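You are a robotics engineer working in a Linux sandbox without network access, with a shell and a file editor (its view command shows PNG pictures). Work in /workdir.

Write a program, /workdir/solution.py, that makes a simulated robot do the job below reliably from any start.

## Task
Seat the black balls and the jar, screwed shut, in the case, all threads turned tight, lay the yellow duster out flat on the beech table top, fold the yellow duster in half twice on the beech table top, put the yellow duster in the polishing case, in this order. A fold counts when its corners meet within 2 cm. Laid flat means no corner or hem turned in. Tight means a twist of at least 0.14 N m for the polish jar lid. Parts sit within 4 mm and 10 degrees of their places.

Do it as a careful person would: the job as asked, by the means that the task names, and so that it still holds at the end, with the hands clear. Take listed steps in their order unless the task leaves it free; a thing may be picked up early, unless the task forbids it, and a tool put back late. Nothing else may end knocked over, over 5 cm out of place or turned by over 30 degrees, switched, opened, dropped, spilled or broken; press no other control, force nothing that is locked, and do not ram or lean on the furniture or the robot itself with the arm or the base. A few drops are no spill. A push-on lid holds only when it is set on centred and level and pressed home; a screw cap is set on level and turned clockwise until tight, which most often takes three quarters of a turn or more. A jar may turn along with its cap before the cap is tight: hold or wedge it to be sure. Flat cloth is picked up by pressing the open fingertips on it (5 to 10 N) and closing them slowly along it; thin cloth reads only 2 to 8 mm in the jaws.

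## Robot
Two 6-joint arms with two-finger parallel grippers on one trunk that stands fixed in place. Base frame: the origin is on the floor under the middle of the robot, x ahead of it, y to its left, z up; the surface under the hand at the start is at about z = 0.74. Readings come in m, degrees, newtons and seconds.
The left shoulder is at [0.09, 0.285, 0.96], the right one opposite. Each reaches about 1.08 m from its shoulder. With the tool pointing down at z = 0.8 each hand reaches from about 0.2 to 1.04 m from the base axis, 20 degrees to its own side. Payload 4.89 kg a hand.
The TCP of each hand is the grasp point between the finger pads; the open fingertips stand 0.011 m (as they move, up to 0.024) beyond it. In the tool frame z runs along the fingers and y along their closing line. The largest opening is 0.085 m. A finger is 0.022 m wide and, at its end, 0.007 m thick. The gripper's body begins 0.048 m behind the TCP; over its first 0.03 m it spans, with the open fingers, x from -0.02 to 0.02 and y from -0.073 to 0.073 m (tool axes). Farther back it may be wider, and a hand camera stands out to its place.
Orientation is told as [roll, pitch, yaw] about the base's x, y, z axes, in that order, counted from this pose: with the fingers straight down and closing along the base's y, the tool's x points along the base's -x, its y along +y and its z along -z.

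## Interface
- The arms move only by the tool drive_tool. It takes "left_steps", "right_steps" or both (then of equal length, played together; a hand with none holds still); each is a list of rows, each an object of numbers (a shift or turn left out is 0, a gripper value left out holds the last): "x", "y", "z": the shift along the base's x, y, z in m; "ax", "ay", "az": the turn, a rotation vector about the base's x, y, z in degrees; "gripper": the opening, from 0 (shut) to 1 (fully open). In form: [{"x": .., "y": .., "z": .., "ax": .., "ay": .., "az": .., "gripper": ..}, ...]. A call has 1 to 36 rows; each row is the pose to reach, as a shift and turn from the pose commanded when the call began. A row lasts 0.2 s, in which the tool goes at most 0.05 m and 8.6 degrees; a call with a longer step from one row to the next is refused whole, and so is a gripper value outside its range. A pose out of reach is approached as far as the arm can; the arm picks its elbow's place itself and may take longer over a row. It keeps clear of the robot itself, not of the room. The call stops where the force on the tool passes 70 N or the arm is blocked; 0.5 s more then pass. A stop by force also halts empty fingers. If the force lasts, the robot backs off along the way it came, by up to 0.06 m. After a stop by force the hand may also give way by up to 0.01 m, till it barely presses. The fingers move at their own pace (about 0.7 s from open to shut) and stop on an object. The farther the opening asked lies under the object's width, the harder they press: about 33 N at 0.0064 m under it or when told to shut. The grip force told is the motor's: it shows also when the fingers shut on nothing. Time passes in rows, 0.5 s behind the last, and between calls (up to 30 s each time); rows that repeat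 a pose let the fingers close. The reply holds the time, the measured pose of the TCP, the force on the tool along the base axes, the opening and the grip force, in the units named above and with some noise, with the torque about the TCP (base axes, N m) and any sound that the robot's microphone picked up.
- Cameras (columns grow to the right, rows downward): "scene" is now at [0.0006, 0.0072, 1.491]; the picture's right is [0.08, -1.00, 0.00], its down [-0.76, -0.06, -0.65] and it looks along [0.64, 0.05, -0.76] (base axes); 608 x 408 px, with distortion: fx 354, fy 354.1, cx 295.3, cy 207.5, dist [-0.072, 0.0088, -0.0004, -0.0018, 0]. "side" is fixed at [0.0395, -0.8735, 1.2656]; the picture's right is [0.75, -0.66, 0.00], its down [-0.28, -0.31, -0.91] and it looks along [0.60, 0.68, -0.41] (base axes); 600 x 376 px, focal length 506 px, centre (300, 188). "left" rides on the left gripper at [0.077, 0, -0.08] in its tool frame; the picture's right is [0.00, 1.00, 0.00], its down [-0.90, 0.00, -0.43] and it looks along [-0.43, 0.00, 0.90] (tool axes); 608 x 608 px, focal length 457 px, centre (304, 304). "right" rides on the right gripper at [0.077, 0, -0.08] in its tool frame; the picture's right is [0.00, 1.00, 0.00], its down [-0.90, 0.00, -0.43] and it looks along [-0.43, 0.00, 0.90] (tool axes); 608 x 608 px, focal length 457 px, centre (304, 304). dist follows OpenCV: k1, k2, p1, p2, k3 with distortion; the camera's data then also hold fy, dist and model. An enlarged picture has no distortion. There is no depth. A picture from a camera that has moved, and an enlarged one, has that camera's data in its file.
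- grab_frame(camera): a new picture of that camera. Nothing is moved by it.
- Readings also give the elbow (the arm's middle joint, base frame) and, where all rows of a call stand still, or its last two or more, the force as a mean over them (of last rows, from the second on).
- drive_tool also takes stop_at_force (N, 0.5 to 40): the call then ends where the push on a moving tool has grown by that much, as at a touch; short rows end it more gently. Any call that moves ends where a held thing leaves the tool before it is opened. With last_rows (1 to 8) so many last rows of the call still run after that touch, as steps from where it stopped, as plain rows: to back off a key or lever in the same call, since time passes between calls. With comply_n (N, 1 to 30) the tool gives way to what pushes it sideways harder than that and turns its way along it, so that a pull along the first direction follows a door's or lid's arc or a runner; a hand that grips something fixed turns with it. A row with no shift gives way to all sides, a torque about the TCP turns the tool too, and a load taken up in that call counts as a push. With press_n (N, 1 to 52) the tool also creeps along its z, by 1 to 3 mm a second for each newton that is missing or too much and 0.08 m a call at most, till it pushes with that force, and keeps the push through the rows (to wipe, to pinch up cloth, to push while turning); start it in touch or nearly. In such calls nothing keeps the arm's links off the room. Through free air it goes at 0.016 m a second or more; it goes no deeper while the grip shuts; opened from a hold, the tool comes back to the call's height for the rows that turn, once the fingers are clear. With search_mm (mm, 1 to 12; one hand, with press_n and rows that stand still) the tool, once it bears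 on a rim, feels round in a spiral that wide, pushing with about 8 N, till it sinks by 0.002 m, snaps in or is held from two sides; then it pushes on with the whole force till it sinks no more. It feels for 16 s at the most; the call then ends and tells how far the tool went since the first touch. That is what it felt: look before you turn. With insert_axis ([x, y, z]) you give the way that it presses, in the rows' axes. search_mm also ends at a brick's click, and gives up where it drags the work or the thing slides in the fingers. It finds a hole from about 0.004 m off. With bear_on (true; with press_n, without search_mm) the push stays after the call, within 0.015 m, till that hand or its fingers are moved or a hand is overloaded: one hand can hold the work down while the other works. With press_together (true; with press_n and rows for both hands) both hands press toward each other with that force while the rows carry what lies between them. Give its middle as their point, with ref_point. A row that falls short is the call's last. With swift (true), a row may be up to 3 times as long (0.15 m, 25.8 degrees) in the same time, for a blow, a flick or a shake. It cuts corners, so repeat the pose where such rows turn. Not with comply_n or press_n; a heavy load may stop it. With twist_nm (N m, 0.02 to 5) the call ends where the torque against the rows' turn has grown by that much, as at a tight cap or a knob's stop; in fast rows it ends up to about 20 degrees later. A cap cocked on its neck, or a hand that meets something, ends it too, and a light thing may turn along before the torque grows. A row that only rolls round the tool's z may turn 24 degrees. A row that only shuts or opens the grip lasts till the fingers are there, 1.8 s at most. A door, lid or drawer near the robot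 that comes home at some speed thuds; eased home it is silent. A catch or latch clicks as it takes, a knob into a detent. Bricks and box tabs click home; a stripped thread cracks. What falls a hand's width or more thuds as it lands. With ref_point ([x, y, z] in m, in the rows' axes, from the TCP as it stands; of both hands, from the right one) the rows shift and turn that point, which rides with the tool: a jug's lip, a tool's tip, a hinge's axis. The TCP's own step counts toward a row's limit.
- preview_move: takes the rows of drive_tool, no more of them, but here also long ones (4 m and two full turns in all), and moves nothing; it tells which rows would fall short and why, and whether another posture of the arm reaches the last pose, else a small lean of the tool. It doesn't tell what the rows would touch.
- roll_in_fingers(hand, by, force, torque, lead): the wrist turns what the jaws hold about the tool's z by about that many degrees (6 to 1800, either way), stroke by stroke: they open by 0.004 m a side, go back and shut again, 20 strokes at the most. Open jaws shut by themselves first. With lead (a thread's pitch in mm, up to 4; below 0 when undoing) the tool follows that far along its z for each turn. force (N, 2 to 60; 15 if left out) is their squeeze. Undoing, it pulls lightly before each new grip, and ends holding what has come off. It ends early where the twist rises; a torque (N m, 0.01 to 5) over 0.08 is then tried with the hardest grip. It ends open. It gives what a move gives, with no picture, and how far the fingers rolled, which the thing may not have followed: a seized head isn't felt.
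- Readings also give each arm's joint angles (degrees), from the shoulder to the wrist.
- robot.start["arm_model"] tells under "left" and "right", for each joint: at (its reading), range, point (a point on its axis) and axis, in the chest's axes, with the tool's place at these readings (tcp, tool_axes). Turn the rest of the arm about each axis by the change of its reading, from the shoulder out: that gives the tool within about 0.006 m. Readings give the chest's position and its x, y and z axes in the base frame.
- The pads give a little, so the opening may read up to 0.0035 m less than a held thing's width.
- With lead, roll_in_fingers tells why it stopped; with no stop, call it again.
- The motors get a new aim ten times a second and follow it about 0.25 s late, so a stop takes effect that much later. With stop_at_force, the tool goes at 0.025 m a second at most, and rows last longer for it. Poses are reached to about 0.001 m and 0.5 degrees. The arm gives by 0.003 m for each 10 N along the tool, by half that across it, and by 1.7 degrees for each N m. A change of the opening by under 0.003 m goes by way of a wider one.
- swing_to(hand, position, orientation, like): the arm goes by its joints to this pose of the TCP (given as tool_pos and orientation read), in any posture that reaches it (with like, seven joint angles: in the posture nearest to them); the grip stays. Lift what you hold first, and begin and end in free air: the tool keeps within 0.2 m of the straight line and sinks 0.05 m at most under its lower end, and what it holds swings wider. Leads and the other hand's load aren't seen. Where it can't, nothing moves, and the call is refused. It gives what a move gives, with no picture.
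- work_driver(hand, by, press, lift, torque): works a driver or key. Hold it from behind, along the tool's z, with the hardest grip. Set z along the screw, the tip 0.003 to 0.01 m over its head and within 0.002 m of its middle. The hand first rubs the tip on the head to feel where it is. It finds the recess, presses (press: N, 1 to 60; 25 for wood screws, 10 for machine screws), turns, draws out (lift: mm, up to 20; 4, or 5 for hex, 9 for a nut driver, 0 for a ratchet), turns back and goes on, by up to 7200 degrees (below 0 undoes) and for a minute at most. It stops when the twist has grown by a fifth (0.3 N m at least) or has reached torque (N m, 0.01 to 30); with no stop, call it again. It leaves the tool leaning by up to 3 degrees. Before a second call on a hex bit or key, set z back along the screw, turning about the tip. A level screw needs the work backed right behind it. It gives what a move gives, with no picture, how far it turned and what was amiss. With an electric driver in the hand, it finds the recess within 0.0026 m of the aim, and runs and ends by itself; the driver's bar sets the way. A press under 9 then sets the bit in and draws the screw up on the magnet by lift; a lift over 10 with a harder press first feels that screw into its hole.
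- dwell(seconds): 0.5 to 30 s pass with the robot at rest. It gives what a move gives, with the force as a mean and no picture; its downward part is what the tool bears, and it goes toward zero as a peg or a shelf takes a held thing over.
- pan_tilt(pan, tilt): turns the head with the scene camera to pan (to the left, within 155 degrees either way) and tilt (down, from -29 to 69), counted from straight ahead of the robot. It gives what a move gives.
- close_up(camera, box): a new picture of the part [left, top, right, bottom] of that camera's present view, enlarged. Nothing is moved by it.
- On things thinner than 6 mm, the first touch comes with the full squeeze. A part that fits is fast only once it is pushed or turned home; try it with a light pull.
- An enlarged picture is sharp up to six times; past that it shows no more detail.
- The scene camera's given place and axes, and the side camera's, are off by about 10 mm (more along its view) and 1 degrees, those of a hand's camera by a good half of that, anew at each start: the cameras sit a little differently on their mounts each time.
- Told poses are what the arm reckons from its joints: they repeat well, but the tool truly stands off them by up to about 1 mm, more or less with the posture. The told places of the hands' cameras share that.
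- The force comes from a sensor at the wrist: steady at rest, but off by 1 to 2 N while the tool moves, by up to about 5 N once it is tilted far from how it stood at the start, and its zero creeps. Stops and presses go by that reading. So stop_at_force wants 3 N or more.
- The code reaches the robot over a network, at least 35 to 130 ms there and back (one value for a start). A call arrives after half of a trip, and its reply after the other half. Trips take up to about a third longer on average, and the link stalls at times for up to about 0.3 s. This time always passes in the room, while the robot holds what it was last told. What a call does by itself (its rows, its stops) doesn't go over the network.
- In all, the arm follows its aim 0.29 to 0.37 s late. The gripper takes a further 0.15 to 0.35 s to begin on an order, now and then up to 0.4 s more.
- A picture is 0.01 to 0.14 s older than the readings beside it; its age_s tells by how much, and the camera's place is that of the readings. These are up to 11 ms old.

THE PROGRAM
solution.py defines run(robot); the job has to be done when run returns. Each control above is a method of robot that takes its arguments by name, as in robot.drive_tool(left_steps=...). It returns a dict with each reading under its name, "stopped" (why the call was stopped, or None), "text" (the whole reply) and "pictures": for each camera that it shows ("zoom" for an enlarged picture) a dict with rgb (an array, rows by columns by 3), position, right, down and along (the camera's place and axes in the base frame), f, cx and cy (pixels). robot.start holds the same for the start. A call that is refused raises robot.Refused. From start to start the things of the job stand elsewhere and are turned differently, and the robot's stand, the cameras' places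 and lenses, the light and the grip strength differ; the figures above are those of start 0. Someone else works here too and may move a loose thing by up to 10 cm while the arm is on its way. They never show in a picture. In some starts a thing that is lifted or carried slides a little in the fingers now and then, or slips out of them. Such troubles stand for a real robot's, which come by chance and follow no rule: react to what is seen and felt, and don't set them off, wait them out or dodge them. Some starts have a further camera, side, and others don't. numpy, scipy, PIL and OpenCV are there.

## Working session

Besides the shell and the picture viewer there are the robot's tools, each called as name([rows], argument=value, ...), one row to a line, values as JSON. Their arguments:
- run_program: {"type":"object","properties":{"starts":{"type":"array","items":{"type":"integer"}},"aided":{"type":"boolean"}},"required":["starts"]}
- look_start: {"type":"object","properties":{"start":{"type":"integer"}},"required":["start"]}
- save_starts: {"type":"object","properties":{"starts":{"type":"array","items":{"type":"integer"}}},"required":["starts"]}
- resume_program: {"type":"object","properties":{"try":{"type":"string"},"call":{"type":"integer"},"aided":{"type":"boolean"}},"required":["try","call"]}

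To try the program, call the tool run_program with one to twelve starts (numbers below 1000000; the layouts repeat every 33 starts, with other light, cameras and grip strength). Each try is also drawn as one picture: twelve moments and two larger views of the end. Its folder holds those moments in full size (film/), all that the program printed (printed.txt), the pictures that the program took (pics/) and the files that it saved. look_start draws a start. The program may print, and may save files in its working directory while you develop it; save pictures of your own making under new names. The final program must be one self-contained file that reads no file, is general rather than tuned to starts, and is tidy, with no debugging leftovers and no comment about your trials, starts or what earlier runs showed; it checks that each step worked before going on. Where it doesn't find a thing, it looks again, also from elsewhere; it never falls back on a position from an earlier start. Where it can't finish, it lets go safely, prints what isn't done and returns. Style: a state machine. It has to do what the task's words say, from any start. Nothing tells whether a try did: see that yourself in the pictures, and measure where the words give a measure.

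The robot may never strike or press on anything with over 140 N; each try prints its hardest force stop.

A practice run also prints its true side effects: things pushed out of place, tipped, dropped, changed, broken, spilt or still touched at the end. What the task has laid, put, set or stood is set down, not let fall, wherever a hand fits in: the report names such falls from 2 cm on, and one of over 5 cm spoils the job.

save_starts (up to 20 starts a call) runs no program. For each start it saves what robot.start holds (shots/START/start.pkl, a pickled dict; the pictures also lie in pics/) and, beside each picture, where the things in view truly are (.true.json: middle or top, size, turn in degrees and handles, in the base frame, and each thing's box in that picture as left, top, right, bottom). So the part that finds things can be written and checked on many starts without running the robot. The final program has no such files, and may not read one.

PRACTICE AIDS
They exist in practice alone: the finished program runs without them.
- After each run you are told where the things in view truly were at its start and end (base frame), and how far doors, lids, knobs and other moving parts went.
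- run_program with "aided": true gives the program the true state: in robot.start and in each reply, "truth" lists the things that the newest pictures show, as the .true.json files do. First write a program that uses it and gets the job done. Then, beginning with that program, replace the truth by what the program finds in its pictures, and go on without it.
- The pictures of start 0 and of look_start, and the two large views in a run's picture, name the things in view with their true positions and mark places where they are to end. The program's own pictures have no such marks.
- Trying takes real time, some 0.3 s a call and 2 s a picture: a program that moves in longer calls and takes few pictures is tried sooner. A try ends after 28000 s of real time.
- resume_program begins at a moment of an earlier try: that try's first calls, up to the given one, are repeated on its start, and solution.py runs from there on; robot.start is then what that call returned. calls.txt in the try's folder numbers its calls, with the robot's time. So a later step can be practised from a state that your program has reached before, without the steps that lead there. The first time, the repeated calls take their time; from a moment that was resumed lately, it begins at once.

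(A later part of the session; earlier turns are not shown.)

```bash
cd /workdir && cat src/i_folder.py
```

```text
# ---------------------------------------------------------------- spreading, folding and stowing

PINCH_WIDTH = 0.036
OVERHANG, BRINK_GAP = 0.028, 0.005
EDGE_LEAN = 49


class Folder:
    """Spreads, folds and stows the duster."""

    def __init__(self, bench):
        self.bench, self.rig, self.fingers = bench, bench.rig, Fingers(bench.rig)
        self.site = self.place = None
        self.folds = self.hangs = self.strokes = self.spine = 0
        self.tried = []

    def choose_site(self):
        """The place and direction for spreading the duster that both hands reach best."""
        bench, half = self.bench, DUSTER_SIDE / 2
        case = bench.case.to_base(rectangle(CASE_HALF))
        choices = []
        for depth, along, turn in itertools.product(np.arange(0.19, 0.32, 0.02), np.arange(-0.5, 0.5, 0.02),
                                                    (0, 90, -90)):
            site = Frame(bench.table.to_base([depth - bench.half[0], along]), bench.table.angle + turn)
            apart = -depth_in(case, site.origin)
            if abs(along) < bench.half[1] - 0.23 and apart > half + (0.12 if turn else 0.06):
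                reach = max(distance(corner, self.rig.arms[hand].base[:2]) for corner, hand
                            in zip(site.to_base(rectangle(half)), ("left", "left", "right", "right")))
                room = min(apart, 0.27) + min(depth, 0.25)
                choices.append((max(reach, 0.88) - 0.3 * room + 0.01 * reach + abs(site.angle) / 1000, site))
        return min(choices, key=lambda choice: choice[0])[1]

    def see(self):
        """The duster's shape, from a view of all of it."""
        bench = self.bench
        self.site = self.site or self.choose_site()
        wide = (find_duster(view, view.ground(view.centre), 0.5, 0.002) for view in bench.search_views())
        known = [] if self.place is None else [self.place]
        for place in itertools.chain(known, (shape.centre for shape in wide if shape)):
            for _ in range(3):
                shape = find_duster(bench.overview(place, 0.52, lean=-12), place)
                if shape is None or shape.whole and distance(shape.centre, place) < 0.08:
                    break
                place = shape.centre
            if shape:
                self.place = shape.centre
                DBG.cloth("seen"); DBG.pics[-1]["tag"] = "duster"; DBG.seen = DBG.pics[-1]; DBG.note(folds=self.folds, cover=shape.cover); DBG.snap(self)  #DBG
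                return shape
        raise Setback("the duster is not in sight")

    def draw_out(self, tip, floor=0.0):
        """Hangs the duster from one tip and trails it over the site, which bares its other corners."""
        table, middle = self.bench.table, self.site.origin
        way = table.axes[1] * np.sign(table.axes[1] @ (middle - self.bench.case.origin))
        stops = [stop(tip.point, 0.06), stop((tip.point + self.place) / 2, 0.25), stop(self.place, 0.40)]
        stops += [stop(middle + along * way, height) for along, height in (
            (-0.16, 0.44), (-0.16, 0.40), (0.20, 0.035), (0.25, 0.004))]
        move = self.fingers.plan([Hold(tip.point + 0.017 * tip.inward, bearing(tip.inward), 0.02, stops)], slack=75)
        if move:
            DBG.note(op="single", picks=[tip.point])  #DBG
            self.tried.append(tip.point)
            self.fingers.pinch(move, 0.04, floor)
            self.fingers.carry(move)
            self.place, self.tried, self.hangs, self.strokes = middle + 0.06 * way, [], 0, 0
            self.fingers.brush_off(move.routes, middle)
        return bool(move)

    def hang_plan(self, tips, sense, flips):
        """A move that lifts the duster by two tips and trails it onto the site, along or against its direction."""
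        site, (a, b) = self.site, tips
        body = heading(bearing(a.point - b.point) + 90)
        body *= np.sign(body @ (self.place - a.point))
        first, way, holds = Frame((a.point + b.point) / 2, bearing(body)), sense * site.axes[0], []
        swing = wrap(bearing(way if flips else -way) - first.angle)
        if abs(swing) > 120:
            return None
        trail = [(-0.2, 0.36), (-0.2, 0.29), (-0.14, 0.255), (0.07, 0.04)]
        trail += [(0.12, 0.008), (0.13, 0.004)] if flips else [(0.115, 0.018), (0.103, 0.004)]
        for tip in tips:
            side = np.sign(wrap(bearing(body) - bearing(first.origin - tip.point)))
            point = Frame(tip.point, bearing(tip.inward) + 45 * side).to_base([P["flip"] if flips else P["depth"], -side * 0.014])
            aside = heading(first.angle + swing + 90) * first.to_local(point)[1] * 0.995
            stops = [stop(point + 0.02 * body, 0.04), stop(point + (self.place - first.origin) / 2, 0.22)]
            stops += [stop(site.origin + aside + along * way, height, swing) for along, height in trail]
            holds.append(Hold(point, bearing(body), PINCH_WIDTH / 2, stops))
        move = self.fingers.plan(holds, slack=45)
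        return move and move._replace(cost=move.cost + 0.3 * sense)

    def lay_out(self, pairs, flip):
        """Hangs the duster by one of these pairs of tips and lays it down, turned over if asked and possible."""
        plans = [(self.hang_plan(tips, sense, flips), tips, flips)
                 for tips, sense, flips in itertools.product(pairs, (-1, 1), (False, True))]
        plans = [plan for plan in plans if plan[0]]
        if not plans:
            return False
        move, tips, flips = min(plans, key=lambda plan: plan[0].cost + 3 * (plan[2] != flip))
        DBG.note(op="flip" if flips else "pair", picks=[tip.point for tip in tips], cost=move.cost)  #DBG
        self.tried += [tip.point for tip in tips]
        self.hangs += 1
        self.fingers.pinch(move, PINCH_WIDTH)
        self.fingers.carry(move, last=11)
        slack = DUSTER_SIDE - 0.005 - distance(tips[0].point, tips[1].point)
        if slack > 0.01:
            move = self.fingers.stretch(move, slack)
        self.fingers.carry(move, first=11)
        self.place, self.tried, self.strokes = self.site.origin, [], 0
        if flips:
            self.fingers.brush_off(HANDS, self.place)
        else:
            self.fingers.unpinch(HANDS, self.place, PINCH_WIDTH)
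        return True

    def smooth(self, corner, inward, reach):
        """Pins the cloth with one finger this far inside a corner, and strokes it outward with the other."""
        pin, width = corner + reach * inward, min(reach + 0.01, 0.08)
        move = self.fingers.plan([Hold(pin, bearing(-inward), width / 2, [stop(pin, 0.02)])], slack=45)
        if move:
            self.fingers.begin(move, (0.003, width), STROKE_FORCE)
            self.fingers.withdraw(move.routes)

    def tidy(self, shape):
        """Works on a nearly flat duster: strokes its corners out, or turns it over to get at those tucked under."""
        corners = shape.corners()
        self.hangs = 0
        dented = [corner for corner in corners if depth_in(shape.outline, corner) < -0.007]
        if dented and not self.strokes:
            DBG.note(op="smooth", picks=dented)  #DBG
            self.strokes += 1
            for corner in dented:
                self.smooth(corner, unit(shape.centre - corner), max(0.06, 0.02 - 2 * depth_in(shape.outline, corner)))
            return True
        tips = [Tip(corner, unit(shape.centre - corner), 1.0) for corner in corners]
        tips = [self.retried(tip, max(0.0, -0.008 - depth_in(shape.outline, tip.point))) for tip in tips]
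        return self.lay_out(itertools.pairwise(tips + tips[:1]), flip=True)

    def retried(self, tip, deeper=0.0):
        """A tip, taken further in and valued less for each time that the fingers missed it."""
        misses = sum(distance(tip.point, point) < 0.03 for point in self.tried)
        return tip._replace(merit=tip.merit - 0.25 * misses, point=tip.point + (deeper + 0.008 * misses) * tip.inward)

    def spread(self, shape):
        """Opens the duster further, by two corners if two show, else by one tip."""
        case = self.bench.case.to_base(rectangle(CASE_HALF))
        if self.folds:
            self.folds, self.hangs = 0, 3
        if max(depth_in(case, point) for point in shape.outline[::10]) > -0.005:
            tips = [self.retried(tip, 0.03) for tip in shape.tips()]
            if any(self.draw_out(tip, CASE_HEIGHT) for tip in sorted(tips, key=lambda tip: -tip.merit)):
                return
        if shape.cover > 0.88 and self.tidy(shape):
            return
        tips, pairs = [self.retried(tip) for tip in shape.tips() if depth_in(case, tip.point) < -0.025], []
        for a, b in itertools.combinations(tips, 2) if shape.cover > 0.28 and self.hangs < 3 else ():
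            span = distance(a.point, b.point)
            across = Frame(a.point, bearing(b.point - a.point)).to_local(shape.outline)[:, 1]
            if 0.15 < span < 0.315:
                pairs.append((a.merit + b.merit + 3 * min(span, 0.28) - 12 * min(across.max(), -across.min()), a, b))
        for merit, *pair in sorted(pairs, key=lambda pair: -pair[0])[:4]:
            if merit > 0.7 and self.lay_out([pair], flip=self.hangs == 2):
                return
        for tip in sorted(tips, key=lambda tip: -tip.merit - 6 * distance(tip.point, shape.centre)):
            if self.draw_out(tip):
                return
        raise Setback("no tip of the duster is in reach")

    def away(self):
        """The way from the case toward the site, square to the case's side."""
        case = self.bench.case
        return max((sign * axis for axis in case.axes for sign in (1, -1)),
                   key=lambda way: way @ (self.site.origin - case.origin))

    def turn_over_plan(self, brink, length):
        """A move that takes the end that overhangs at a brink and lays it on the other, this far in."""
        start, held = brink.to_base([BRINK_GAP, 0]), DUSTER_SIDE - length - BRINK_GAP
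        run = length + BRINK_GAP - held - P["short"]
        arc = ((0, 0, 1), (0.04, 0.12, 0.8), (0.2, 0.28, 0.45), (0.5, 0.38, 0), (0.8, 0.28, -0.45),
               (0.98, 0.11, -0.9), (1, 0, -1.05))
        stops = [stop(start - along * run * brink.axes[0], 0.009 + rise * run, lean=-tilt * EDGE_LEAN * brink.axes[0])
                 for along, rise, tilt in arc]
        approach = [above(brink.to_base([out, 0]), height)
                    for out, height in ((0.034, -0.016), (0.012, -0.012), (BRINK_GAP, 0.002))]
        return self.fingers.edge_plan(approach, stops)

    def choose_brink(self):
        """A place on the table's edge, facing outward, from which a hand can make the second fold."""
        bench, choices = self.bench, []
        for turn, along in itertools.product((90, 180, 270), np.arange(-0.5, 0.5, 0.02)):
            depth, width = bench.half[::-1] if turn % 180 else bench.half
            side = Frame(bench.table.origin, bench.table.angle + turn)
            brink = Frame(side.to_base([depth, along]), side.angle)
            if abs(along) < width - 0.1 and self.room_by_case(brink.to_base([-0.2, 0])) > 0.22:
                move = self.turn_over_plan(brink, DUSTER_SIDE - OVERHANG)
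                if move:
                    detour = distance(brink.origin, self.site.origin) + abs(brink.axes[0] @ self.site.axes[0])
                    choices.append((max(move.cost, -0.04) + 0.1 * detour, brink))
        if not choices:
            raise Setback("no edge of the table is in reach")
        return min(choices, key=lambda choice: choice[0])[1]

    def halving_plan(self, ends):
        """A move that lifts the duster by the ends of a midline and trails it down double on the site."""
        line, way = unit(ends[1] - ends[0]), -self.site.axes[0]
        swing, holds = wrap(bearing(way) + 90 - bearing(line), 180), []
        for point in (ends[0] + 0.017 * line, ends[1] - 0.017 * line):
            end = self.site.origin + 0.06 * way + heading(bearing(line) + swing) * (line @ (point - ends.mean(axis=0)))
            stops = [stop(point, 0.06), stop(point, 0.175)] + [
                stop(end - back * way, height, swing, -tilt * P["tilt"] * way) for back, height, tilt in (
                    (0.185, 0.175, 0), (0.185, 0.145, 0), (0.08, 0.088, 0.7), (0.025, 0.024, 1), (0, 0.004, 1))]
            holds.append(Hold(point, bearing(line) + 90, 0.0, stops))
        return self.fingers.plan(holds)

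    def fold_once(self, shape):
        """Lifts the duster along its midline, so that it hangs double, and lays it down."""
        middles = midpoints(shape.outline[cdist(shape.corners(), shape.outline).argmin(axis=1)])
        move = cheapest(self.halving_plan(ends) for ends in (middles[::2], middles[1::2]))
        if move is None:
            self.slide(box_around(shape.outline, self.site.angle)[0], self.site)
            return
        DBG.note(op="fold1", picks=[place_of(TIP, r[0])[:2] for r in move.routes.values()], cost=move.cost)  #DBG
        self.fingers.pinch(move, P["foldw"])
        self.fingers.carry(move)
        self.place, self.folds = self.site.origin, 1
        self.fingers.brush_off(HANDS, self.place, 0.03, 0.009)

    def fold_twice(self, shape):
        """Slides one end of the halved duster over the table's edge, takes it there and lays it on the other."""
        brink, middles = self.choose_brink(), midpoints(shape.corners())
        inner, outer = sorted(max(middles[::2], middles[1::2], key=lambda ends: distance(*ends)), key=brink.axes[0].dot)
        way, length = unit(outer - inner), -brink.to_local(inner)[0]
        move = self.turn_over_plan(Frame(inner + length * way, bearing(way)), length)
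        if move is None or abs(wrap(bearing(way) - brink.angle)) > 6 or abs(length + OVERHANG - DUSTER_SIDE) > 0.007:
            self.slide(Frame(inner + (DUSTER_SIDE - 0.1) * way, bearing(way)),
                       Frame(brink.to_base([OVERHANG - 0.1, 0]), brink.angle))
            return
        DBG.note(op="fold2", picks=[inner, outer])  #DBG
        self.fingers.clamp(move)
        self.fingers.carry(move, first=3, pace=0.02)
        self.place, self.folds, self.spine = inner + DUSTER_SIDE / 4 * way, 2, bearing(way)
        DBG.pic(next(iter(move.routes)), "laid")  #DBG
        self.fingers.brush_off(move.routes, self.place, 0.028, 0.015)

    def room_by_case(self, point):
        return -depth_in(self.bench.case.to_base(rectangle(CASE_HALF)), point)

    def slide(self, start, goal):
        """Slides the duster from one frame to another, or part of the way if one hand hardly reaches both."""
        plans = []
        for share in (1.0, 0.7, 0.5, 0.3):
            shift, turn = share * (goal.origin - start.origin), share * wrap(goal.angle - start.angle)
            move = self.fingers.slide_plan(start.origin, start.origin + shift, turn)
            plans.append((move.cost - share if move else np.inf, move, shift, turn))
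        _, move, shift, turn = min(plans, key=lambda plan: plan[0])
        DBG.note(op="slide", cost=move and move.cost)  #DBG
        self.fingers.slide(move)
        self.place = Frame(start.origin + shift, start.angle + turn).to_base(start.to_local(self.place))
        self.spine += turn

    def is_stowed(self, shape):
        return (abs(self.bench.case.to_local(shape.outline) - TRAY_AT) < TRAY_HALF + 0.002).all()

    def stow(self, shape):
        """Slides the folded duster up to the case, scoops its spine up and draws it low over the rim into the tray."""
        tray, away = self.bench.case.to_base(TRAY_AT), self.away()
        box, half = box_around(shape.outline, self.spine)
        edge, inward = max(midpoints(shape.corners()), key=box.axes[0].dot), -box.axes[0]
        ready, end = Frame(tray + 0.275 * away, bearing(-away)), tray - (half[0] - 0.015) * away
        turn = wrap(ready.angle - box.angle)
        stops = [stop(edge + 0.02 * inward, 0.009, 0, EDGE_LEAN * inward), stop(edge, 0.055, 0, EDGE_LEAN * inward)]
        stops += [stop(point, height, turn, EDGE_LEAN * away) for point, height in (
            (tray + 0.12 * away, 0.055), (tray + 0.05 * away, 0.055), (end + 0.02 * away, 0.03), (end, 0.015))]
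        move = self.fingers.edge_plan(above([edge - 0.016 * inward, edge + P["scoop"] * inward], 0.0052), stops)
        if move is None or abs(turn) > 8 or distance(box.origin, ready.origin) > 0.015:
            self.slide(box, ready)
            return
        DBG.note(op="stow", picks=[edge])  #DBG
        self.fingers.arch(edge, inward, P["arch"])
        self.fingers.scoop(move)
        self.fingers.carry(move, pace=0.015)
        self.place = tray
        self.fingers.brush_off(move.routes, tray, 0.022, 0.015)
```

```bash
cd /workdir && cat src/c_find.py src/d_parts.py src/g_parts.py
```

```text
# ---------------------------------------------------------------- camera mounts and the table

def wood_grain(view, centre):
    plan = Plan(view, centre, 0.24, 0.0008)
    grain = cv2.GaussianBlur(plan.light, (0, 0), 0.8) - cv2.GaussianBlur(plan.light, (0, 0), 6)
    bare = cv2.morphologyEx((plan.wood() & (plan.red < 0.08)).astype(np.uint8), cv2.MORPH_CLOSE, plan.disc(0.008))
    return plan, grain, cv2.erode(bare, np.ones((41, 41), np.uint8))


def grain_matches(first, second, search, half=16):
    """The pixels at which two views show the same marks in the wood."""
    (plan, grain, bare), (other_plan, other_grain, other_bare) = first, second
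    edge = half + search
    shared = np.pad((bare & other_bare)[edge:-edge, edge:-edge], edge)
    marks = cv2.goodFeaturesToTrack(grain, 50, 0.03, 15, mask=shared, blockSize=11)
    pairs = []
    for u, v in [] if marks is None else marks[:, 0].astype(int):
        fit = cv2.matchTemplate(other_grain[v - edge:v + edge + 1, u - edge:u + edge + 1],
                                grain[v - half:v + half + 1, u - half:u + half + 1], cv2.TM_CCOEFF_NORMED)
        _, peak, _, (a, b) = cv2.minMaxLoc(fit)
        if peak > 0.65 and min(a, b) > 0 and max(a, b) < 2 * search:
            before, after = np.array([fit[b, a - 1], fit[b - 1, a]]), np.array([fit[b, a + 1], fit[b + 1, a]])
            fraction = (before - after) / (before + after - 2 * peak - 1e-6) / 2
            pairs.append([(u, v), fraction + (u + a - search, v + b - search)])
    points = above(plan.to_base(np.reshape(pairs, (-1, 2, 2))), 0.0)
    return plan.view.project(points[:, 0]), other_plan.view.project(points[:, 1])


def find_mount(shots, centre):
    """The shift and turn of a hand camera that make its pictures of the table agree, or None."""
    mount = np.zeros(6)
    for search in (36, 10, 5):
        grains = [wood_grain(View.of_hand(picture, pose, mount), centre) for picture, pose in shots]
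        matches = [(i, j, *grain_matches(grains[i], grains[j], search))
                   for i, j in itertools.combinations(range(len(shots)), 2)]

        def misfit(trial):
            views = [View.of_hand(picture, pose, trial) for picture, pose in shots]
            return np.concatenate([(views[i].ground(a) - views[j].ground(b)).ravel() for i, j, a, b in matches]
                                  + [0.02 * trial]) * 1000

        for tolerance in (3.0, 0.5):
            mount = least_squares(misfit, mount, loss="cauchy", f_scale=tolerance, x_scale=0.01).x
    errors = abs(misfit(mount))
    DBG.log("mount", mount, len(errors), np.median(errors))  #DBG
    return mount if (errors < 0.6).sum() > max(80, 0.6 * len(errors)) else None


def find_table(views):
    """The frame (x away from the robot) and half sizes of as much table top as the views show, or None."""
    plans = [Plan(view, (0.5, 0.0), 1.2, 0.004) for view in views]
    blobs = plans[0].blobs(np.any([plan.wood() for plan in plans], axis=0), speck=0.05)
    blobs = [blob for blob in blobs if area(blob) > 0.015 and cdist(blob[::4], blobs[0][::4]).min() < 0.25]
    if sum(map(area, blobs)) < 0.2:
        return None
    outline = hull(np.vstack(blobs))
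    frame, half = box_around(outline, bearing(centroid(outline)))
    if half[0] > half[1]:
        frame, half = box_around(outline, frame.angle + 90 * np.sign(frame.axes[1] @ frame.origin))
    return frame, half - 0.005



# ---------------------------------------------------------------- the case and the parts in pictures

def hexagon(centre, flats, corner_bearing):
    return ring(centre, flats / np.sqrt(3), 6, corner_bearing)


def case_rims():
    """Points along the case's outer edge and its tray's rim, and the ways outward from them."""
    figures = rectangle(CASE_HALF), TRAY_AT + rectangle(TRAY_HALF)
    marks = [(point, heading(bearing(b - a) + 90)) for figure in figures
             for a, b in zip(figure, np.roll(figure, 1, axis=0))
             for point in np.linspace(a, b, int(distance(a, b) / 0.003))[1:-1]]
    return np.moveaxis(marks, 1, 0)


RIM_POINTS, RIM_OUTWARD = case_rims()


def rim_contrast(view, case, spread):
    """How much lighter the picture is just outside the case's rims than just inside them."""
    outer, inner = (above(case.to_base(RIM_POINTS + side * RIM_OUTWARD), CASE_HEIGHT) for side in (spread, -spread))
    shown = view.shows(outer)
    step = np.log((view.sample(outer) + 8) / (view.sample(inner) + 8))
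    return np.tanh(np.maximum(step[shown], 0) / 0.6).sum() / max(shown.sum(), 100)


def fit_case(view, case):
    """The case's frame near a rough one, and how clearly its rims show there."""
    def moved(change):
        return Frame(case.origin + change[:2] / 1000, case.angle + change[2] / 2)

    trials = np.array(list(itertools.product(range(-12, 13, 3), range(-9, 10, 3), (-5, 0, 5))), float)
    change = max(trials, key=lambda trial: rim_contrast(view, moved(trial), 0.0025))
    for spread in (0.002, 0.0007):
        simplex = change + np.vstack([np.zeros(3), np.eye(3)]) * spread * 600
        change = minimize(lambda trial: -rim_contrast(view, moved(trial), spread), change, method="Nelder-Mead",
                          options={"initial_simplex": simplex, "xatol": 0.05, "fatol": 0.001}).x
    return moved(change), rim_contrast(view, moved(change), 0.0012)


def find_case(view, table):
    """The case's frame, with x toward its pocket, if a view shows all of it; else None."""
    plan = Plan(view, table.origin, 0.7, 0.002, CASE_HEIGHT)
    walnut = plan.seen & (plan.light < -0.55) & (abs(plan.red - 0.14) < 0.16) & (abs(plan.yellow + 0.02) < 0.18)
    for outline in plan.blobs(walnut, speck=0.014, crack=0.006):
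        box, half = box_around(outline, table.angle)
        if abs(np.sort(half)[::-1] - CASE_HALF).max() < 0.015:
            lengthwise = box.angle + 90 * (half[1] > half[0])
            case, clarity = max((fit_case(view, Frame(box.origin, wrap(lengthwise + turn))) for turn in (0, 180)),
                                key=lambda fit: fit[1])
            DBG.log("case", case.origin, case.angle, clarity)  #DBG
            if clarity > 0.33:
                return case
    return None


def ball_mask(plan):
    ground = ndimage.grey_closing(plan.light, size=int(0.02 / plan.scale))
    black = (plan.light < -0.8) & (plan.red + plan.yellow < -0.2) & (plan.red > -0.5)
    return ndimage.binary_fill_holes(black | (ground > -0.5) & (plan.light < ground - 0.7))


def polish_mask(plan):
    return (plan.light > -1.7) & (abs(plan.red - 0.04) < 0.125) & (plan.yellow < -0.15)


def lid_mask(plan):
    return plan.red > 0.33


# A part is found by a round mark of one colour: its mask, its radius, and how high over the part's foot it lies.
# The fingers take the part where it has this width, with their tips at this height over its foot.
Part = namedtuple("Part", "name mask radius mark height width tips seated")
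BALL = Part("ball", ball_mask, 0.0057, 0.007, 2 * BALL_RADIUS, 2 * BALL_RADIUS, 0.0018, 0.0156)
JAR = Part("jar", polish_mask, POLISH_RADIUS, JAR_HEIGHT, JAR_HEIGHT, JAR_FLATS, 0.019, 0.005)
LID = Part("lid", lid_mask, LID_RADIUS, 0.0105, LID_HEIGHT, 2 * LID_RADIUS, 0.0025, 0.045)


def find_marks(view, part, centre, half, foot=0.0):
    """The places, nearest the centre first, where a view shows such a part, if its foot is at this height."""
    plan = Plan(view, centre, half, min(half / 250, 0.001), foot + part.mark)
    places = []
    for outline in plan.blobs(plan.seen & part.mask(plan), speck=0.5 * part.radius, crack=0.002):
        size = np.sqrt(area(outline) / np.pi)
        place = centroid(outline)
        spokes = np.linalg.norm(outline - place, axis=1)
        if 0.7 < size / part.radius < 1.35 and spokes.min() > 0.55 * spokes.max():
            around = ring(place, 1.15 * size + 0.001)
            walled = plan.at((plan.red < -0.08) & (plan.light > -1.5), around).mean() > 0.25
            if plan.at(plan.seen, around).all() and (walled or part is not JAR):
                places.append(place)
    return sorted(places, key=lambda place: distance(place, centre[:2]))


def on_rest(view, place):
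    """Whether a ball lies on the green rest."""
    plan = Plan(view, place, 0.03, 0.001, BALL_RADIUS)
    return plan.at(plan.red < -0.55, ring(place, 0.012)).mean() > 0.5


def jar_corner(view, place, foot=0.0):
    """The bearing of one of the six corners of the jar."""
    plan = Plan(view, place, 0.05, 0.0003, foot + JAR_SHOULDER)
    pale = np.clip(-(plan.yellow + 0.12) / 0.08, -1, 1)

    def agreement(angle):
        edges = np.vstack([above(hexagon(place, JAR_FLATS, angle), foot + height) for height in (0, JAR_SHOULDER)])
        return pale[plan.inside(hull(view.ground(view.project(edges), foot + JAR_SHOULDER)))].sum()

    return float(np.argmax(ndimage.gaussian_filter1d([agreement(angle) for angle in range(60)], 2.0, mode="wrap")))


def slide_between(before, after, rim, search=30):
    """By how many pixels a held part, with this rim in the first view, has moved in the second."""
    first, second = (np.float32(np.pad(tones(view.rgb) * (0.15, 1, 1), [(search, search)] * 2 + [(0, 0)], "edge"))
                     for view in (before, after))
    left, top, width, height = cv2.boundingRect(before.project(rim))
    fit = cv2.matchTemplate(second[top:, left:][:height + 2 * search, :width + 2 * search],
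                            first[top + search:, left + search:][:height, :width], cv2.TM_CCOEFF_NORMED)
    DBG.log("slide", np.subtract(cv2.minMaxLoc(fit)[3], search), fit.max())  #DBG
    return distance(cv2.minMaxLoc(fit)[3], (search, search))


# ---------------------------------------------------------------- balls, jar and lid

Grasp = namedtuple("Grasp", "hand yaw seat_yaw pitch offset room")
STROKE, TIGHT = 40, 0.28


class Packer:
    """Seats the balls and the jar in the case and screws the lid on."""

    def __init__(self, bench):
        self.bench, self.rig = bench, bench.rig

    def seats(self, part):
        return self.bench.case.to_base(SOCKETS_AT if part is BALL else [POCKET_AT])

    def free_seats(self, view, part):
        return [seat for seat in self.seats(part)
                if all(distance(place, seat) > 0.003 for place in find_marks(view, part, seat, 0.04, part.seated))]

    def loose(self, view, part, centre, half):
        """The places, as (x, y, height of the foot), of such parts that are not in their seats."""
        bench, places = self.bench, []
        for seen in find_marks(view, part, centre, half):
            pixel = view.project(above(seen, part.mark))
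            local = bench.case.to_local(view.ground(pixel, CASE_HEIGHT + part.mark))
            if (abs(local - TRAY_AT) < TRAY_HALF).all():
                foot = CASE_FLOOR
            elif (abs(local) < CASE_HALF).all():
                foot = CASE_HEIGHT
            else:
                foot = REST_LIFT if part is BALL and on_rest(view, seen) else 0.0
            place = view.ground(pixel, foot + part.mark)
            in_seat = cdist([view.ground(pixel, part.seated + part.mark)], self.seats(part)).min() < 0.003
            if not in_seat and distance(bench.on_table(place, 0.0), place) < 0.01:
                places.append(np.r_[place, foot])
        return places

    def find(self, part):
        """A loose part's place, with a close view of it."""
        bench = self.bench
        for wide in bench.search_views():
            for rough in self.loose(wide, part, wide.ground(wide.centre), 0.5):
                view = bench.overview(rough, 0.26)
                DBG.pics[-1]["tag"] = "find " + part.name  #DBG
                places = self.loose(view, part, rough, 0.14)
                if places:
                    return places[0], view
        raise Setback(f"no loose {part.name} is in sight")

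    @staticmethod
    def holding(part, place, yaw, pitch, offset=0.0):
        """The pose in which the fingers hold a part whose foot is at this place."""
        tips = above(place[:2] + offset * heading(yaw), place[2] + part.tips + FINGER_HALF_WIDTH * np.sin(np.radians(pitch)))
        return pose_with(UP * tip_length(part.width), tips, yaw, pitch * heading(yaw))

    def room_around(self, part, place, view):
        """A function that tells how far points lie from whatever stands beside a part."""
        case = self.bench.case
        plan = Plan(view, place, 0.1, 0.001, place[2] + 0.006)
        body = np.vstack([above(ring(place, part.width * 0.58 + 0.004), place[2] + rise) for rise in (0, part.height)])
        others = plan.seen & ((abs(plan.red - 0.05) > 0.18) | (abs(plan.yellow - 0.02) > 0.22)) & (plan.red > -0.5)
        others &= ~plan.inside(hull(view.ground(view.project(body), place[2] + 0.006)))
        others = ndimage.binary_opening(others | (plan.red < -0.5) & (place[2] != REST_LIFT), iterations=2)
        if place[2] + part.tips < CASE_HEIGHT:
            tray = plan.inside(case.to_base(TRAY_AT + rectangle(TRAY_HALF)))
            others |= plan.inside(case.to_base(rectangle(CASE_HALF))) & ~tray
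        room = (ndimage.distance_transform_edt(~others) - ndimage.distance_transform_edt(others)) * plan.scale
        return lambda points: plan.at(room, points)

    def plan_grasp(self, part, place, seat, view):
        """The grasp that has room for the fingers and reaches both the part and its seat with the least pitch."""
        room, case = self.room_around(part, place, view), self.bench.case
        fingers = np.array([(x, side * (part.width / 2 + y)) for x in np.linspace(-1, 1, 5) * FINGER_HALF_WIDTH
                            for y in (0.002, 0.008, 0.014, 0.02) for side in (1, -1)])
        corner, step = (jar_corner(view, place[:2], place[2]), 60) if part is JAR else (case.angle, 15)
        choices = []
        for (hand, arm), angle in itertools.product(self.rig.arms.items(), range(0, 360, step)):
            turn = wrap(corner + angle - arm.azimuth(place))
            yaw, seat_yaw = arm.azimuth(place) + turn, arm.azimuth(seat) + wrap(case.angle - arm.azimuth(seat), 60)
            stations = [(place, yaw)] + [(seat, seat_yaw + swing * (part is LID)) for swing in (-STROKE, STROKE)]
            pitch = next((pitch for pitch in range(0, 31, 2) if all(
                arm.spare(raised(self.holding(part, *station, pitch), rise)) >= 0
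                for station in stations for rise in (0, 0.06))), None)
            if pitch is not None:
                for offset in (0.0, 0.0065, -0.0065) if part is BALL else (0.0,):
                    clear = room(Frame(place[:2], yaw).to_base(fingers + (offset, 0))).min()
                    cost = pitch / 10 + abs(turn) / 120 + distance(arm.base[:2], seat[:2]) + 220 * abs(offset)
                    choices.append((cost - 200 * min(clear, 0.015) + 5 * (clear <= 0),
                                    Grasp(hand, yaw, seat_yaw, pitch, offset, clear)))
        if not choices:
            raise Setback(f"the {part.name} is out of reach")
        return min(choices)[1]

    def pick(self, part, seat):
        """Closes a hand on a loose part; returns the grasp and the part's place."""
        rig = self.rig
        place, view = self.find(part)
        grasp = self.plan_grasp(part, place, seat, view)
        hand = grasp.hand
        DBG.log("grasp", part.name, place, *grasp)  #DBG
        rig.travel(hand, raised(self.holding(part, place, grasp.yaw, grasp.pitch), 0.06), width=part.width + 0.016)
        places = self.loose(rig.view(hand), part, place, 0.06)
        DBG.pics[-1]["tag"] = "hover " + part.name; DBG.log("hover", *places)  #DBG
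        if not places or distance(places[0], place) > 0.004:
            raise Setback(f"the {part.name} is no longer where it was seen")
        pose = self.holding(part, places[0], grasp.yaw, grasp.pitch, grasp.offset)
        rig.move(hand, raised(pose, 0.03), pace=0.02)
        if rig.follow({hand: [pose]}, pace=0.004, stop_at_force=5):
            if rig.pose(hand)[2] > pose[2] + 0.004:
                raise Setback(f"the fingers met something beside the {part.name}")
            rig.move(hand, raised(rig.pose(hand), 0.001))
        rig.grip([hand], part.width + 0.006, part.width, 0, 0)
        self.check_hold(hand, part)
        return grasp, places[0]

    def check_hold(self, hand, part):
        if not -0.0045 < self.rig.width(hand) - part.width < 0.003:
            raise Setback(f"the {part.name} is not held as it should be")

    def carry(self, part, grasp, place, goal):
        """Takes a held part from its place to another, gently and low over what lies on the way."""
        rig, case = self.rig, self.bench.case
        tall = [(socket, BALL_RADIUS, BALL.seated + BALL.height) for socket in case.to_base(SOCKETS_AT)]
        if part is not JAR:
            jars = [jar for view in self.bench.views for jar in self.loose(view, JAR, case.origin, 0.35)]
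            tall += [(jar[:2], 0.025, JAR_HEIGHT + CASE_FLOOR) for jar in jars + [case.to_base(POCKET_AT)]]
        points = np.linspace(place[:2], goal[:2], int(distance(place[:2], goal[:2]) / 0.015) + 2)
        yaws = np.linspace(rig.pose(grasp.hand)[3], grasp.seat_yaw, len(points))
        feet = [0.007 + max([CASE_HEIGHT] + [height for centre, radius, height in tall
                                             if distance(point, centre) < radius + part.width / 2 + 0.035])
                for point in points]
        way = [self.holding(part, np.r_[point, foot], yaw, grasp.pitch, grasp.offset)
               for point, foot, yaw in [*zip(points, feet, yaws), (goal[:2], goal[2], grasp.seat_yaw)]]
        rig.move(grasp.hand, *way, pace=0.016)
        self.check_hold(grasp.hand, part)

    def bring(self, part, seat, rim):
        """Picks a part up and holds it just over its seat's rim; one that has slid is set aside instead."""
        goal = np.r_[seat, rim + 0.005]
        grasp, place = self.pick(part, goal)
        before = self.rig.view(grasp.hand)
        DBG.pics[-1]["tag"] = "held " + part.name  #DBG
        self.carry(part, grasp, place, goal)
        slide = slide_between(before, self.rig.view(grasp.hand), above(ring(place, part.radius + 0.002), place[2] + part.mark))
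        DBG.pics[-1]["tag"] = "brought " + part.name  #DBG
        if slide > 4.5 and part is not BALL:
            self.set_aside(part, grasp, seat)
            raise Setback(f"the {part.name} slid in the fingers")
        return grasp

    def set_aside(self, part, grasp, seat):
        """Stands a part in the tray, where it can be gripped anew."""
        self.carry(part, grasp, seat, np.r_[self.bench.case.to_base(TRAY_AT + (0.03, 0)), CASE_FLOOR + 0.015])
        self.rig.touch(grasp.hand, 0.025)
        self.leave(grasp.hand, part)

    def leave(self, hand, part):
        rig = self.rig
        rig.grip([hand], part.width + 0.004, part.width + 0.014)
        rig.move(hand, raised(rig.pose(hand), 0.04), pace=0.02)

    def seat_balls(self):
        """Seats one ball; tells whether both were in already."""
        free = self.free_seats(self.bench.see_case(), BALL)
        if free:
            hand = self.bring(BALL, free[0], CASE_HEIGHT).hand
            self.rig.touch(hand, 0.016)
            self.leave(hand, BALL)
        return not free

    def seat_jar(self):
        """Seats the jar; tells whether it was in already."""
        rig = self.rig
        free = self.free_seats(self.bench.see_case(), JAR)
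        if not free:
            return True
        grasp = self.bring(JAR, free[0], CASE_HEIGHT)
        hand, home = grasp.hand, self.holding(JAR, np.r_[free[0], JAR.seated], grasp.seat_yaw, grasp.pitch)
        rig.touch(hand, 0.025, force=12)
        DBG.log("jar over home", rig.pose(hand)[:3] - home[:3])  #DBG
        if rig.pose(hand)[2] > home[2] + 0.006:
            rig.call("drive_tool", **{hand + "_steps": [{"z": 0.0}] * 4}, press_n=12, search_mm=4, insert_axis=[0, 0, -1])
            DBG.log("jar over home", rig.pose(hand)[:3] - home[:3])  #DBG
        if rig.pose(hand)[2] > home[2] + 0.008:
            self.set_aside(JAR, grasp, place_of(TIP, rig.pose(hand)))
            raise Setback("the jar does not enter its pocket")
        self.leave(hand, JAR)
        return False

    def swing(self, grasp, seat, turn, **options):
        """Swings the hand round the jar's axis until it is turned this far from its middle posture."""
        yaws = np.linspace(self.rig.pose(grasp.hand)[3], grasp.seat_yaw + turn, 15)[1:]
        way = [self.holding(LID, np.r_[seat, LID.seated + 0.001], yaw, grasp.pitch) for yaw in yaws]
        return self.rig.follow({grasp.hand: way}, **options)

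    def stroke(self, grasp, seat, sense):
        """Grips the lid anew and turns it, clockwise for a sense of -1; tells how far, and if it came to a stop."""
        rig, hand = self.rig, grasp.hand
        rig.grip([hand], LID.width + 0.012)
        self.swing(grasp, seat, -sense * STROKE)
        rig.grip([hand], LID.width, 0)
        self.check_hold(hand, LID)
        start = rig.pose(hand)[3]
        stopped = self.swing(grasp, seat, sense * STROKE, press_n=6, insert_axis=[0, 0, -1], twist_nm=0.3 + 0.12 * sense)
        return abs(rig.pose(hand)[3] - start), bool(stopped)

    def tighten(self, grasp, seat):
        """Turns the lid on slowly, pressing so that the case stays put; tells whether the twist came to be tight."""
        lever = above(seat, LID.seated) - self.rig.pose(grasp.hand)[:3]
        rows = [{"az": -max(row, 0.0)} for row in range(-8, 19)]
        stopped = self.rig.call("drive_tool", **{grasp.hand + "_steps": rows}, ref_point=lever.tolist(),
                                press_n=16, insert_axis=[0, 0, -1], twist_nm=TIGHT)["stopped"]
        return "torque" in (stopped or "")

    def screw_lid(self):
        """Sets the lid on the jar, which the pocket keeps from turning, and screws it tight."""
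        rig = self.rig
        view = self.bench.see_case()
        seat, on_jar = self.seats(LID)[0], not self.free_seats(view, LID)
        if on_jar:
            place = np.r_[seat, LID.seated]
            grasp = self.plan_grasp(LID, place, place, view)
            rig.travel(grasp.hand, self.holding(LID, place, grasp.seat_yaw, grasp.pitch), 0.14, width=LID.width + 0.02)
        else:
            grasp = self.bring(LID, seat, JAR.seated + JAR_HEIGHT)
            rig.touch(grasp.hand, 0.014, force=8)
        turned = 0.0
        for _ in range(10):
            turn, stopped = self.stroke(grasp, seat, -1)
            turned += turn
            DBG.log("turned", turned, stopped)  #DBG
            if stopped and self.tighten(grasp, seat):
                break
        else:
            raise Setback("the lid does not come tight")
        if turned < 150 and not on_jar:
            for _ in range(int(turned / (2 * STROKE)) + 2):
                self.stroke(grasp, seat, 1)
            raise Setback("the lid came to a stop too early")
        self.leave(grasp.hand, LID)
        return not self.free_seats(self.bench.see_case(), LID)
```

```bash
cd /workdir; cat src/dbg.py; cat an.py; cat exp/full.py exp/e18.py; cat res.py; cat tmp/r.sh; ls exp
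```

```text
class _Dbg:
    def __init__(s):
        import time
        s.time=time; s.t0=time.time(); s.n=0; s.pics=[]; s.f=None; s.rig=None; s.tag=''; s.snaps={}; s.on=False
    def log(s,*a):
        if not s.on: return
        if s.f is None: s.f=open('log.txt','w')
        def f(x):
            if isinstance(x,np.ndarray): return str(np.round(x.astype(float),4).tolist())
            if isinstance(x,(float,np.floating)): return '%.4f'%x
            return str(x)
        s.f.write('#%d t%s '%(s.n,s.rig.readings['time'] if s.rig else 0)+' '.join(f(x) for x in a)+'\n'); s.f.flush()
    def call(s,rig,name,args,reply):
        s.rig=rig; s.n+=1; s.on=True
        if name in('grab_frame','close_up'):
            for c,p in reply['pictures'].items():
                q=dict(p); q['rgb']=cv2.imencode('.png',p['rgb'])[1]
                cam=args['camera']
                s.pics.append(dict(n=s.n,tag=s.tag,cam=cam,pic=q,pose=rig.pose(cam) if cam in HANDS else None,mount=rig.mounts[cam].copy() if cam in HANDS else None,truth=reply.get('truth'),t=rig.readings['time']))
            s.log('  .',name,args,'pic',len(s.pics)-1)
        else:
            hs=[h for h in HANDS if h+'_steps' in args or args.get('hand')==h]
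            s.log('  .',name,{k:(len(v) if 'steps' in k else v) for k,v in args.items()},*[x for h in hs for x in (h[0],np.round(rig.pose(h),4)[:3],np.round(rig.pose(h)[3:],1),'w',rig.width(h),'g',rig.readings[h+'_grip_force'],'F',rig.force(h),'Tz',rig.readings[h+'_ft_torque'][2])],'|'.join(l for l in reply['text'].split('\n') if not l.startswith(('time','left_','right_','chest','head','left joints','right joints')))[:330])
    def hook(s,*a): pass
    def truth(s,name,key='centre'):
        return [t for t in (s.rig.readings.get('truth') or []) if t['name']==name and key in t]
    def cloth(s,tag):
        for t in s.truth('yellow duster'): s.log('TRUE',tag,t['own_corners'],'open',t['lies_open'],'top',t['top_z'],{k:v for k,v in t.items() if k not in('own_corners','lies_open','top_z','name','centre','corners','box')})
    def snap(s,f):
        b=f.bench; fr=lambda x:x and (x.origin.tolist(),x.angle)
        s.snaps[s.n]=dict(folds=f.folds,table=fr(b.table),half=b.half.tolist(),case=fr(b.case),site=fr(f.site),place=None if f.place is None else f.place.tolist(),mounts={h:m.tolist() for h,m in b.rig.mounts.items()},model=b.rig.readings['arm_model'])
    def save(s):
        import pickle
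        s.log('real seconds',s.time.time()-s.t0,'cpu',s.time.process_time())
        pickle.dump(s.pics,open('pics.pkl','wb')); pickle.dump(s.snaps,open('snaps.pkl','wb'))
DBG=_Dbg()
_K={0: [0.62, 0.368, 0.743, 0.08], 1: [0.674, 0.459, 0.743, 0.08], 2: [0.786, 0.46, 0.793, 0.13], 3: [0.77, 0.311, 0.843, 0.03], 4: [0.774, 0.408, 0.793, 0.08], 5: [0.658, 0.503, 0.793, 0.13], 6: [0.647, 0.259, 0.693, -0.02], 7: [0.69, 0.392, 0.743, 0.03], 8: [0.831, 0.384, 0.843, 0.03], 9: [0.693, 0.479, 0.743, 0.08], 10: [0.912, -0.26, 0.688, -0.504], 11: [0.645, 0.368, 0.743, 0.03], 12: [0.776, 0.351, 0.793, 0.03], 13: [0.79, 0.256, 0.893, -0.12], 14: [0.801, 0.355, 0.843, 0.08], 15: [0.78, 0.345, 0.793, -0.02], 16: [0.67, 0.233, 0.743, -0.07], 17: [0.577, 0.387, 0.643, 0.03], 18: [0.696, 0.377, 0.843, 0.03], 19: [0.682, 0.378, 0.743, 0.03], 20: [0.851, 0.407, 0.893, 0.13], 21: [0.577, 0.402, 0.693, 0.08], 22: [0.745, 0.397, 0.793, 0.08], 23: [0.611, 0.491, 0.743, 0.18], 24: [0.85, 0.206, 0.893, -0.12], 25: [0.857, 0.317, 0.893, -0.02], 26: [0.657, 0.451, 0.793, 0.13], 27: [0.666, 0.38, 0.743, 0.13], 28: [0.823, 0.329, 0.843, 0.03], 29: [0.717, 0.453, 0.743, 0.13], 30: [0.717, 0.471, 0.743, 0.13], 31: [0.896, 0.485, 0.943, 0.13], 32: [0.694, 0.302, 0.743, -0.07]}
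def WHICH(robot):
    T=robot.start['truth']; q=[t['centre'][:2] for t in T if t['name']=='yellow duster'][0]+[(t.get('centre') or t['top'])[:2] for t in T if t['name']=='beech table top'][0]
    return min(_K,key=lambda k:distance(_K[k],q))
def RESTORE(robot,sn):
    robot.start.setdefault('arm_model',sn['model'])
    r=robot.dwell(seconds=0.5)
    for k,v in r.items(): robot.start.setdefault(k,v)
    rig=Rig(robot); DBG.rig=rig; DBG.on=True; b=Bench(rig); f=Folder(b)
    b.table=Frame(*sn['table']); b.half=np.array(sn['half']); b.case=Frame(*sn['case']); rig.facing=b.table.angle
    f.site=sn['site'] and Frame(*sn['site']); f.place=sn['place'] and np.array(sn['place'])
    rig.mounts={h:np.array(m) for h,m in sn['mounts'].items()}; b.calibrated=set(HANDS)
    f.folds=sn.get('folds',0)
    return rig,b,f
DBG.seen={}; DBG.flips={}
def _note(**k): DBG.seen.update(k); DBG.log('NOTE',*[x for a,b in k.items() for x in (a,np.array(b) if isinstance(b,list) else b)])
DBG.note=_note
def _widths(hands): DBG.seen.setdefault('widths',[]).append([DBG.rig.width(h) for h in hands])
def _pic(hand,tag): DBG.rig.view(hand); DBG.pics[-1]['tag']=tag; DBG.cloth(tag)
DBG.widths=_widths; DBG.pic=_pic
import sys,pickle,glob,json,os
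sys.path.insert(0,'/workdir')
from lib import *
from mont import mont
def load(d):
    P=pickle.load(open(d+'/pics.pkl','rb'))
    for p in P: p['dir']=d
    return P
def view(p):
    q=dict(p['pic']);q['rgb']=cv2.imdecode(q['rgb'],1)
    return View(q) if p['pose'] is None else View.of_hand(q,p['pose'],p['mount'])
def dirs(n): return sorted(glob.glob(f'/workdir/runs/{int(n):03d}_*'),key=lambda d:int(''.join(c for c in d.split('start')[1].split('_')[0] if c.isdigit())))
def true(p,name,key='centre'): return [t for t in (p['truth'] or []) if t['name']==name and key in t]
def top(p,half=0.22,mark=True):
    v=view(p);c=v.ground([304,226]);s=find_duster(v,c)
    if s: c=s.centre
    pl=Plan(v,c,half,0.001,0.002);im=pl.rgb[...,::-1].copy()
    if mark:
        for t in true(p,'yellow duster'):
            for k in t['own_corners']: cv2.circle(im,tuple(map(int,pl.to_cells(v.ground(v.project(np.array(k)),0.002)))),3,(255,0,0),-1)
        for k in p.get('picks',[]): cv2.circle(im,tuple(map(int,pl.to_cells(k))),9,(0,0,255),2)
    return np.ascontiguousarray(im.transpose(1,0,2)[::-1,::-1])
def states(n,cols=6,w=160,sel=None):
    ims=[];lab=[]
    for d in dirs(n):
        s=d.split('start')[1]
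        if sel and s not in sel: continue
        P=[p for p in load(d) if p['tag']=='duster']
        r=[top(p) for p in P];l=[f"{s} #{p['n']}" for p in P]
        k=-len(r)%cols;ims+=r+[np.zeros((10,10,3),'u1')]*k;lab+=l+['']*k
    return ims,lab
def num(d): return d.split('start')[1]
def gaps(K):
    D=cdist(K,K)*1000; return round(min(max(D[0,1],D[2,3]),max(D[0,3],D[1,2]))),round(D.max())
def steps(n,keep=lambda s:True,cols=12,w=150,half=0.2,sel=None):
    ims=[];lab=[]
    for d in dirs(n):
        if not os.path.exists(d+'/pics.pkl') or sel and int(num(d)) not in sel: continue
        P=[p for p in load(d) if 'step' in p and keep(p['step'])]
        r=[top(p,half) for p in P];l=[]
        for p in P:
            t=true(p,'yellow duster'); l.append(f"{num(d)} {p['step']} "+(f"{t[0]['lies_open']} "+('' if p['step'][0]=='s' else str(gaps(t[0]['own_corners'])[t[0]['lies_open']<.38])) if t else ''))
        k=-len(r)%cols;ims+=r+[np.zeros((10,10,3),'u1')]*k;lab+=l+['']*k
    mont(ims,'tmp/m.png',cols,w,lab)
def seq(n,keep=lambda s:True,cols=17,w=115,half=0.19,sel=None):
    ims=[];lab=[]
    for d in dirs(n):
        if not os.path.exists(d+'/pics.pkl') or sel and int(num(d)) not in sel: continue
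        P=[p for p in load(d) if p['tag']=='duster' and keep(p)]
        r=[top(p,half) for p in P];l=[]
        for i,p in enumerate(P):
            op=p.get('op','')
            l.append((num(d)+' ' if i==0 else '')+(p.get('variant','pair')+'f'*bool(p.get('flips'))+'s'*('stretch' in p) if op=='pair' else op)+'!'*('setback' in p)+'L'*(min(p.get('widths2',[1]))<.0007))
        k=-len(r)%cols;ims+=r+[np.zeros((10,10,3),'u1')]*k;lab+=l+['']*k
    mont(ims,'tmp/m.png',cols,w,lab)
def K_(p): t=true(p,'yellow duster'); return np.array(t[0]['own_corners']) if t else np.zeros((4,3))
def shape_(p): v=view(p); return find_duster(v,v.ground([304,226]))
def seq(n,keep=lambda s:True,cols=17,w=115,half=0.19,sel=None,pad=True):
    ims=[];lab=[]
    for d in dirs(n):
        if not os.path.exists(d+'/pics.pkl') or sel and int(num(d)) not in sel: continue
        P=[p for p in load(d) if p['tag']=='duster' and keep(p)]
        r=[top(p,half) for p in P];l=[(num(d)+' ' if i==0 else '')+p.get('op','')+'!'*('setback' in p) for i,p in enumerate(P)]
        k=-len(r)%cols*pad;ims+=r+[np.zeros((10,10,3),'u1')]*k;lab+=l+['']*k
    mont(ims,'tmp/m.png',cols,w,lab)
def q_(p):
    K=K_(p); return round(1000*np.linalg.norm(K-np.roll(K,1,0),axis=1).min()) if p['folds']==0 else gaps(K)[p['folds']-1]
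def report(n):
    for d in dirs(n):
        if not os.path.exists(d+'/pics.pkl'): print(num(d),'none'); continue
        P=[p for p in load(d) if p['tag']=='duster']
        print(num(d),' '.join('%s %s%s'%(q_(p) if p['truth'] else '',p.get('op','-'),'!'*('setback' in p)) for p in P))
        T=Counter(l.strip().replace('Setback in ','')[:95] for l in open(d+'/printed.txt')); print('    ',' | '.join(f'{v}x {k}' for k,v in T.items()))
def cstate(p):
    if 'cs' not in p:
        s=shape_(p); K=K_(p); p['cs']=None
        if s and s.cover>.86 and K.any():
            C=s.corners(); j=cdist(K[:,:2],C).argmin(1)
            if len(set(j))==4: p['cs']=[(round(1000*distance(k[:2],C[i])),round(1000*(k[2]-.741)),round(-1000*depth_in(s.outline,C[i])),C[i]) for k,i in zip(K,j)]
    return p['cs']
def trans(ns):
    import collections
    R=collections.defaultdict(list)
    for n in ns:
      for d in dirs(n):
        if not os.path.exists(d+'/pics.pkl'): continue
        P=[p for p in load(d) if p['tag']=='duster']
        for a,b in zip(P,P[1:]):
            op=a.get('op')
            if op is None or 'setback' in a or not cstate(b): continue
            op=a.get('variant',op)+'f'*bool(a.get('flips')) if op!='smooth' else op
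            for i in range(4):
                held=cdist([K_(a)[i,:2]],a['picks']).min()<.06
                if op=='smooth' and not held: continue
                R[op,bool(held)].append((cstate(a)[i][:2] if cstate(a) else None,cstate(b)[i][:2]))
    return R
def run(robot):
    job=Job(robot); DBG.rig=job.rig; DBG.on=True
    def hook(j,s):
        if j.rig.readings['time']>1500 and s is State.SPREAD: raise SystemExit
    DBG.hook=hook
    try: job.run()
    except SystemExit: print('CUT')
    finally: DBG.save()
def run(robot):
    rig,b,f=RESTORE(robot,SNAP); job=Job(robot); job.rig,job.bench,job.folder,job.packer=rig,b,f,Packer(b); job.first=State.FOLD_ONCE
    def hook(j,s):
        if s is State.SPREAD: raise SystemExit
    DBG.hook=hook
    try: job.shape=f.see(); job.run()
    except SystemExit: pass
    finally: DBG.save()
import sys,pickle,build
d,n,exp=sys.argv[1:4]
S=pickle.load(open(f'/workdir/runs/{d}/snaps.pkl','rb')); print(list(S))
open('/workdir/tmp/_r.py','w').write('SNAP='+repr(S[int(n)])+'\n'+open(exp).read())
build.build('dbg','/workdir/tmp/_r.py'); build.build('dbg',None,'lib.py')
D=$(ls -d runs/* | tail -1); export D
grep -h "TRUE\|NOTE" $D/log.txt | grep -v "NOTE folds" | sed 's/ top .*//' | cut -c1-170; C=${C:-7} W=${W:-230} python3 - < tmp/show.py
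base0.py
e1.py
e10.py
e11.py
e12.py
e13.py
e14.py
e15.py
e16.py
e17.py
e18.py
e19.py
e2.py
e20.py
e21.py
e3.py
e4.py
e5.py
e6.py
e7.py
e8.py
e9.py
full.py
```

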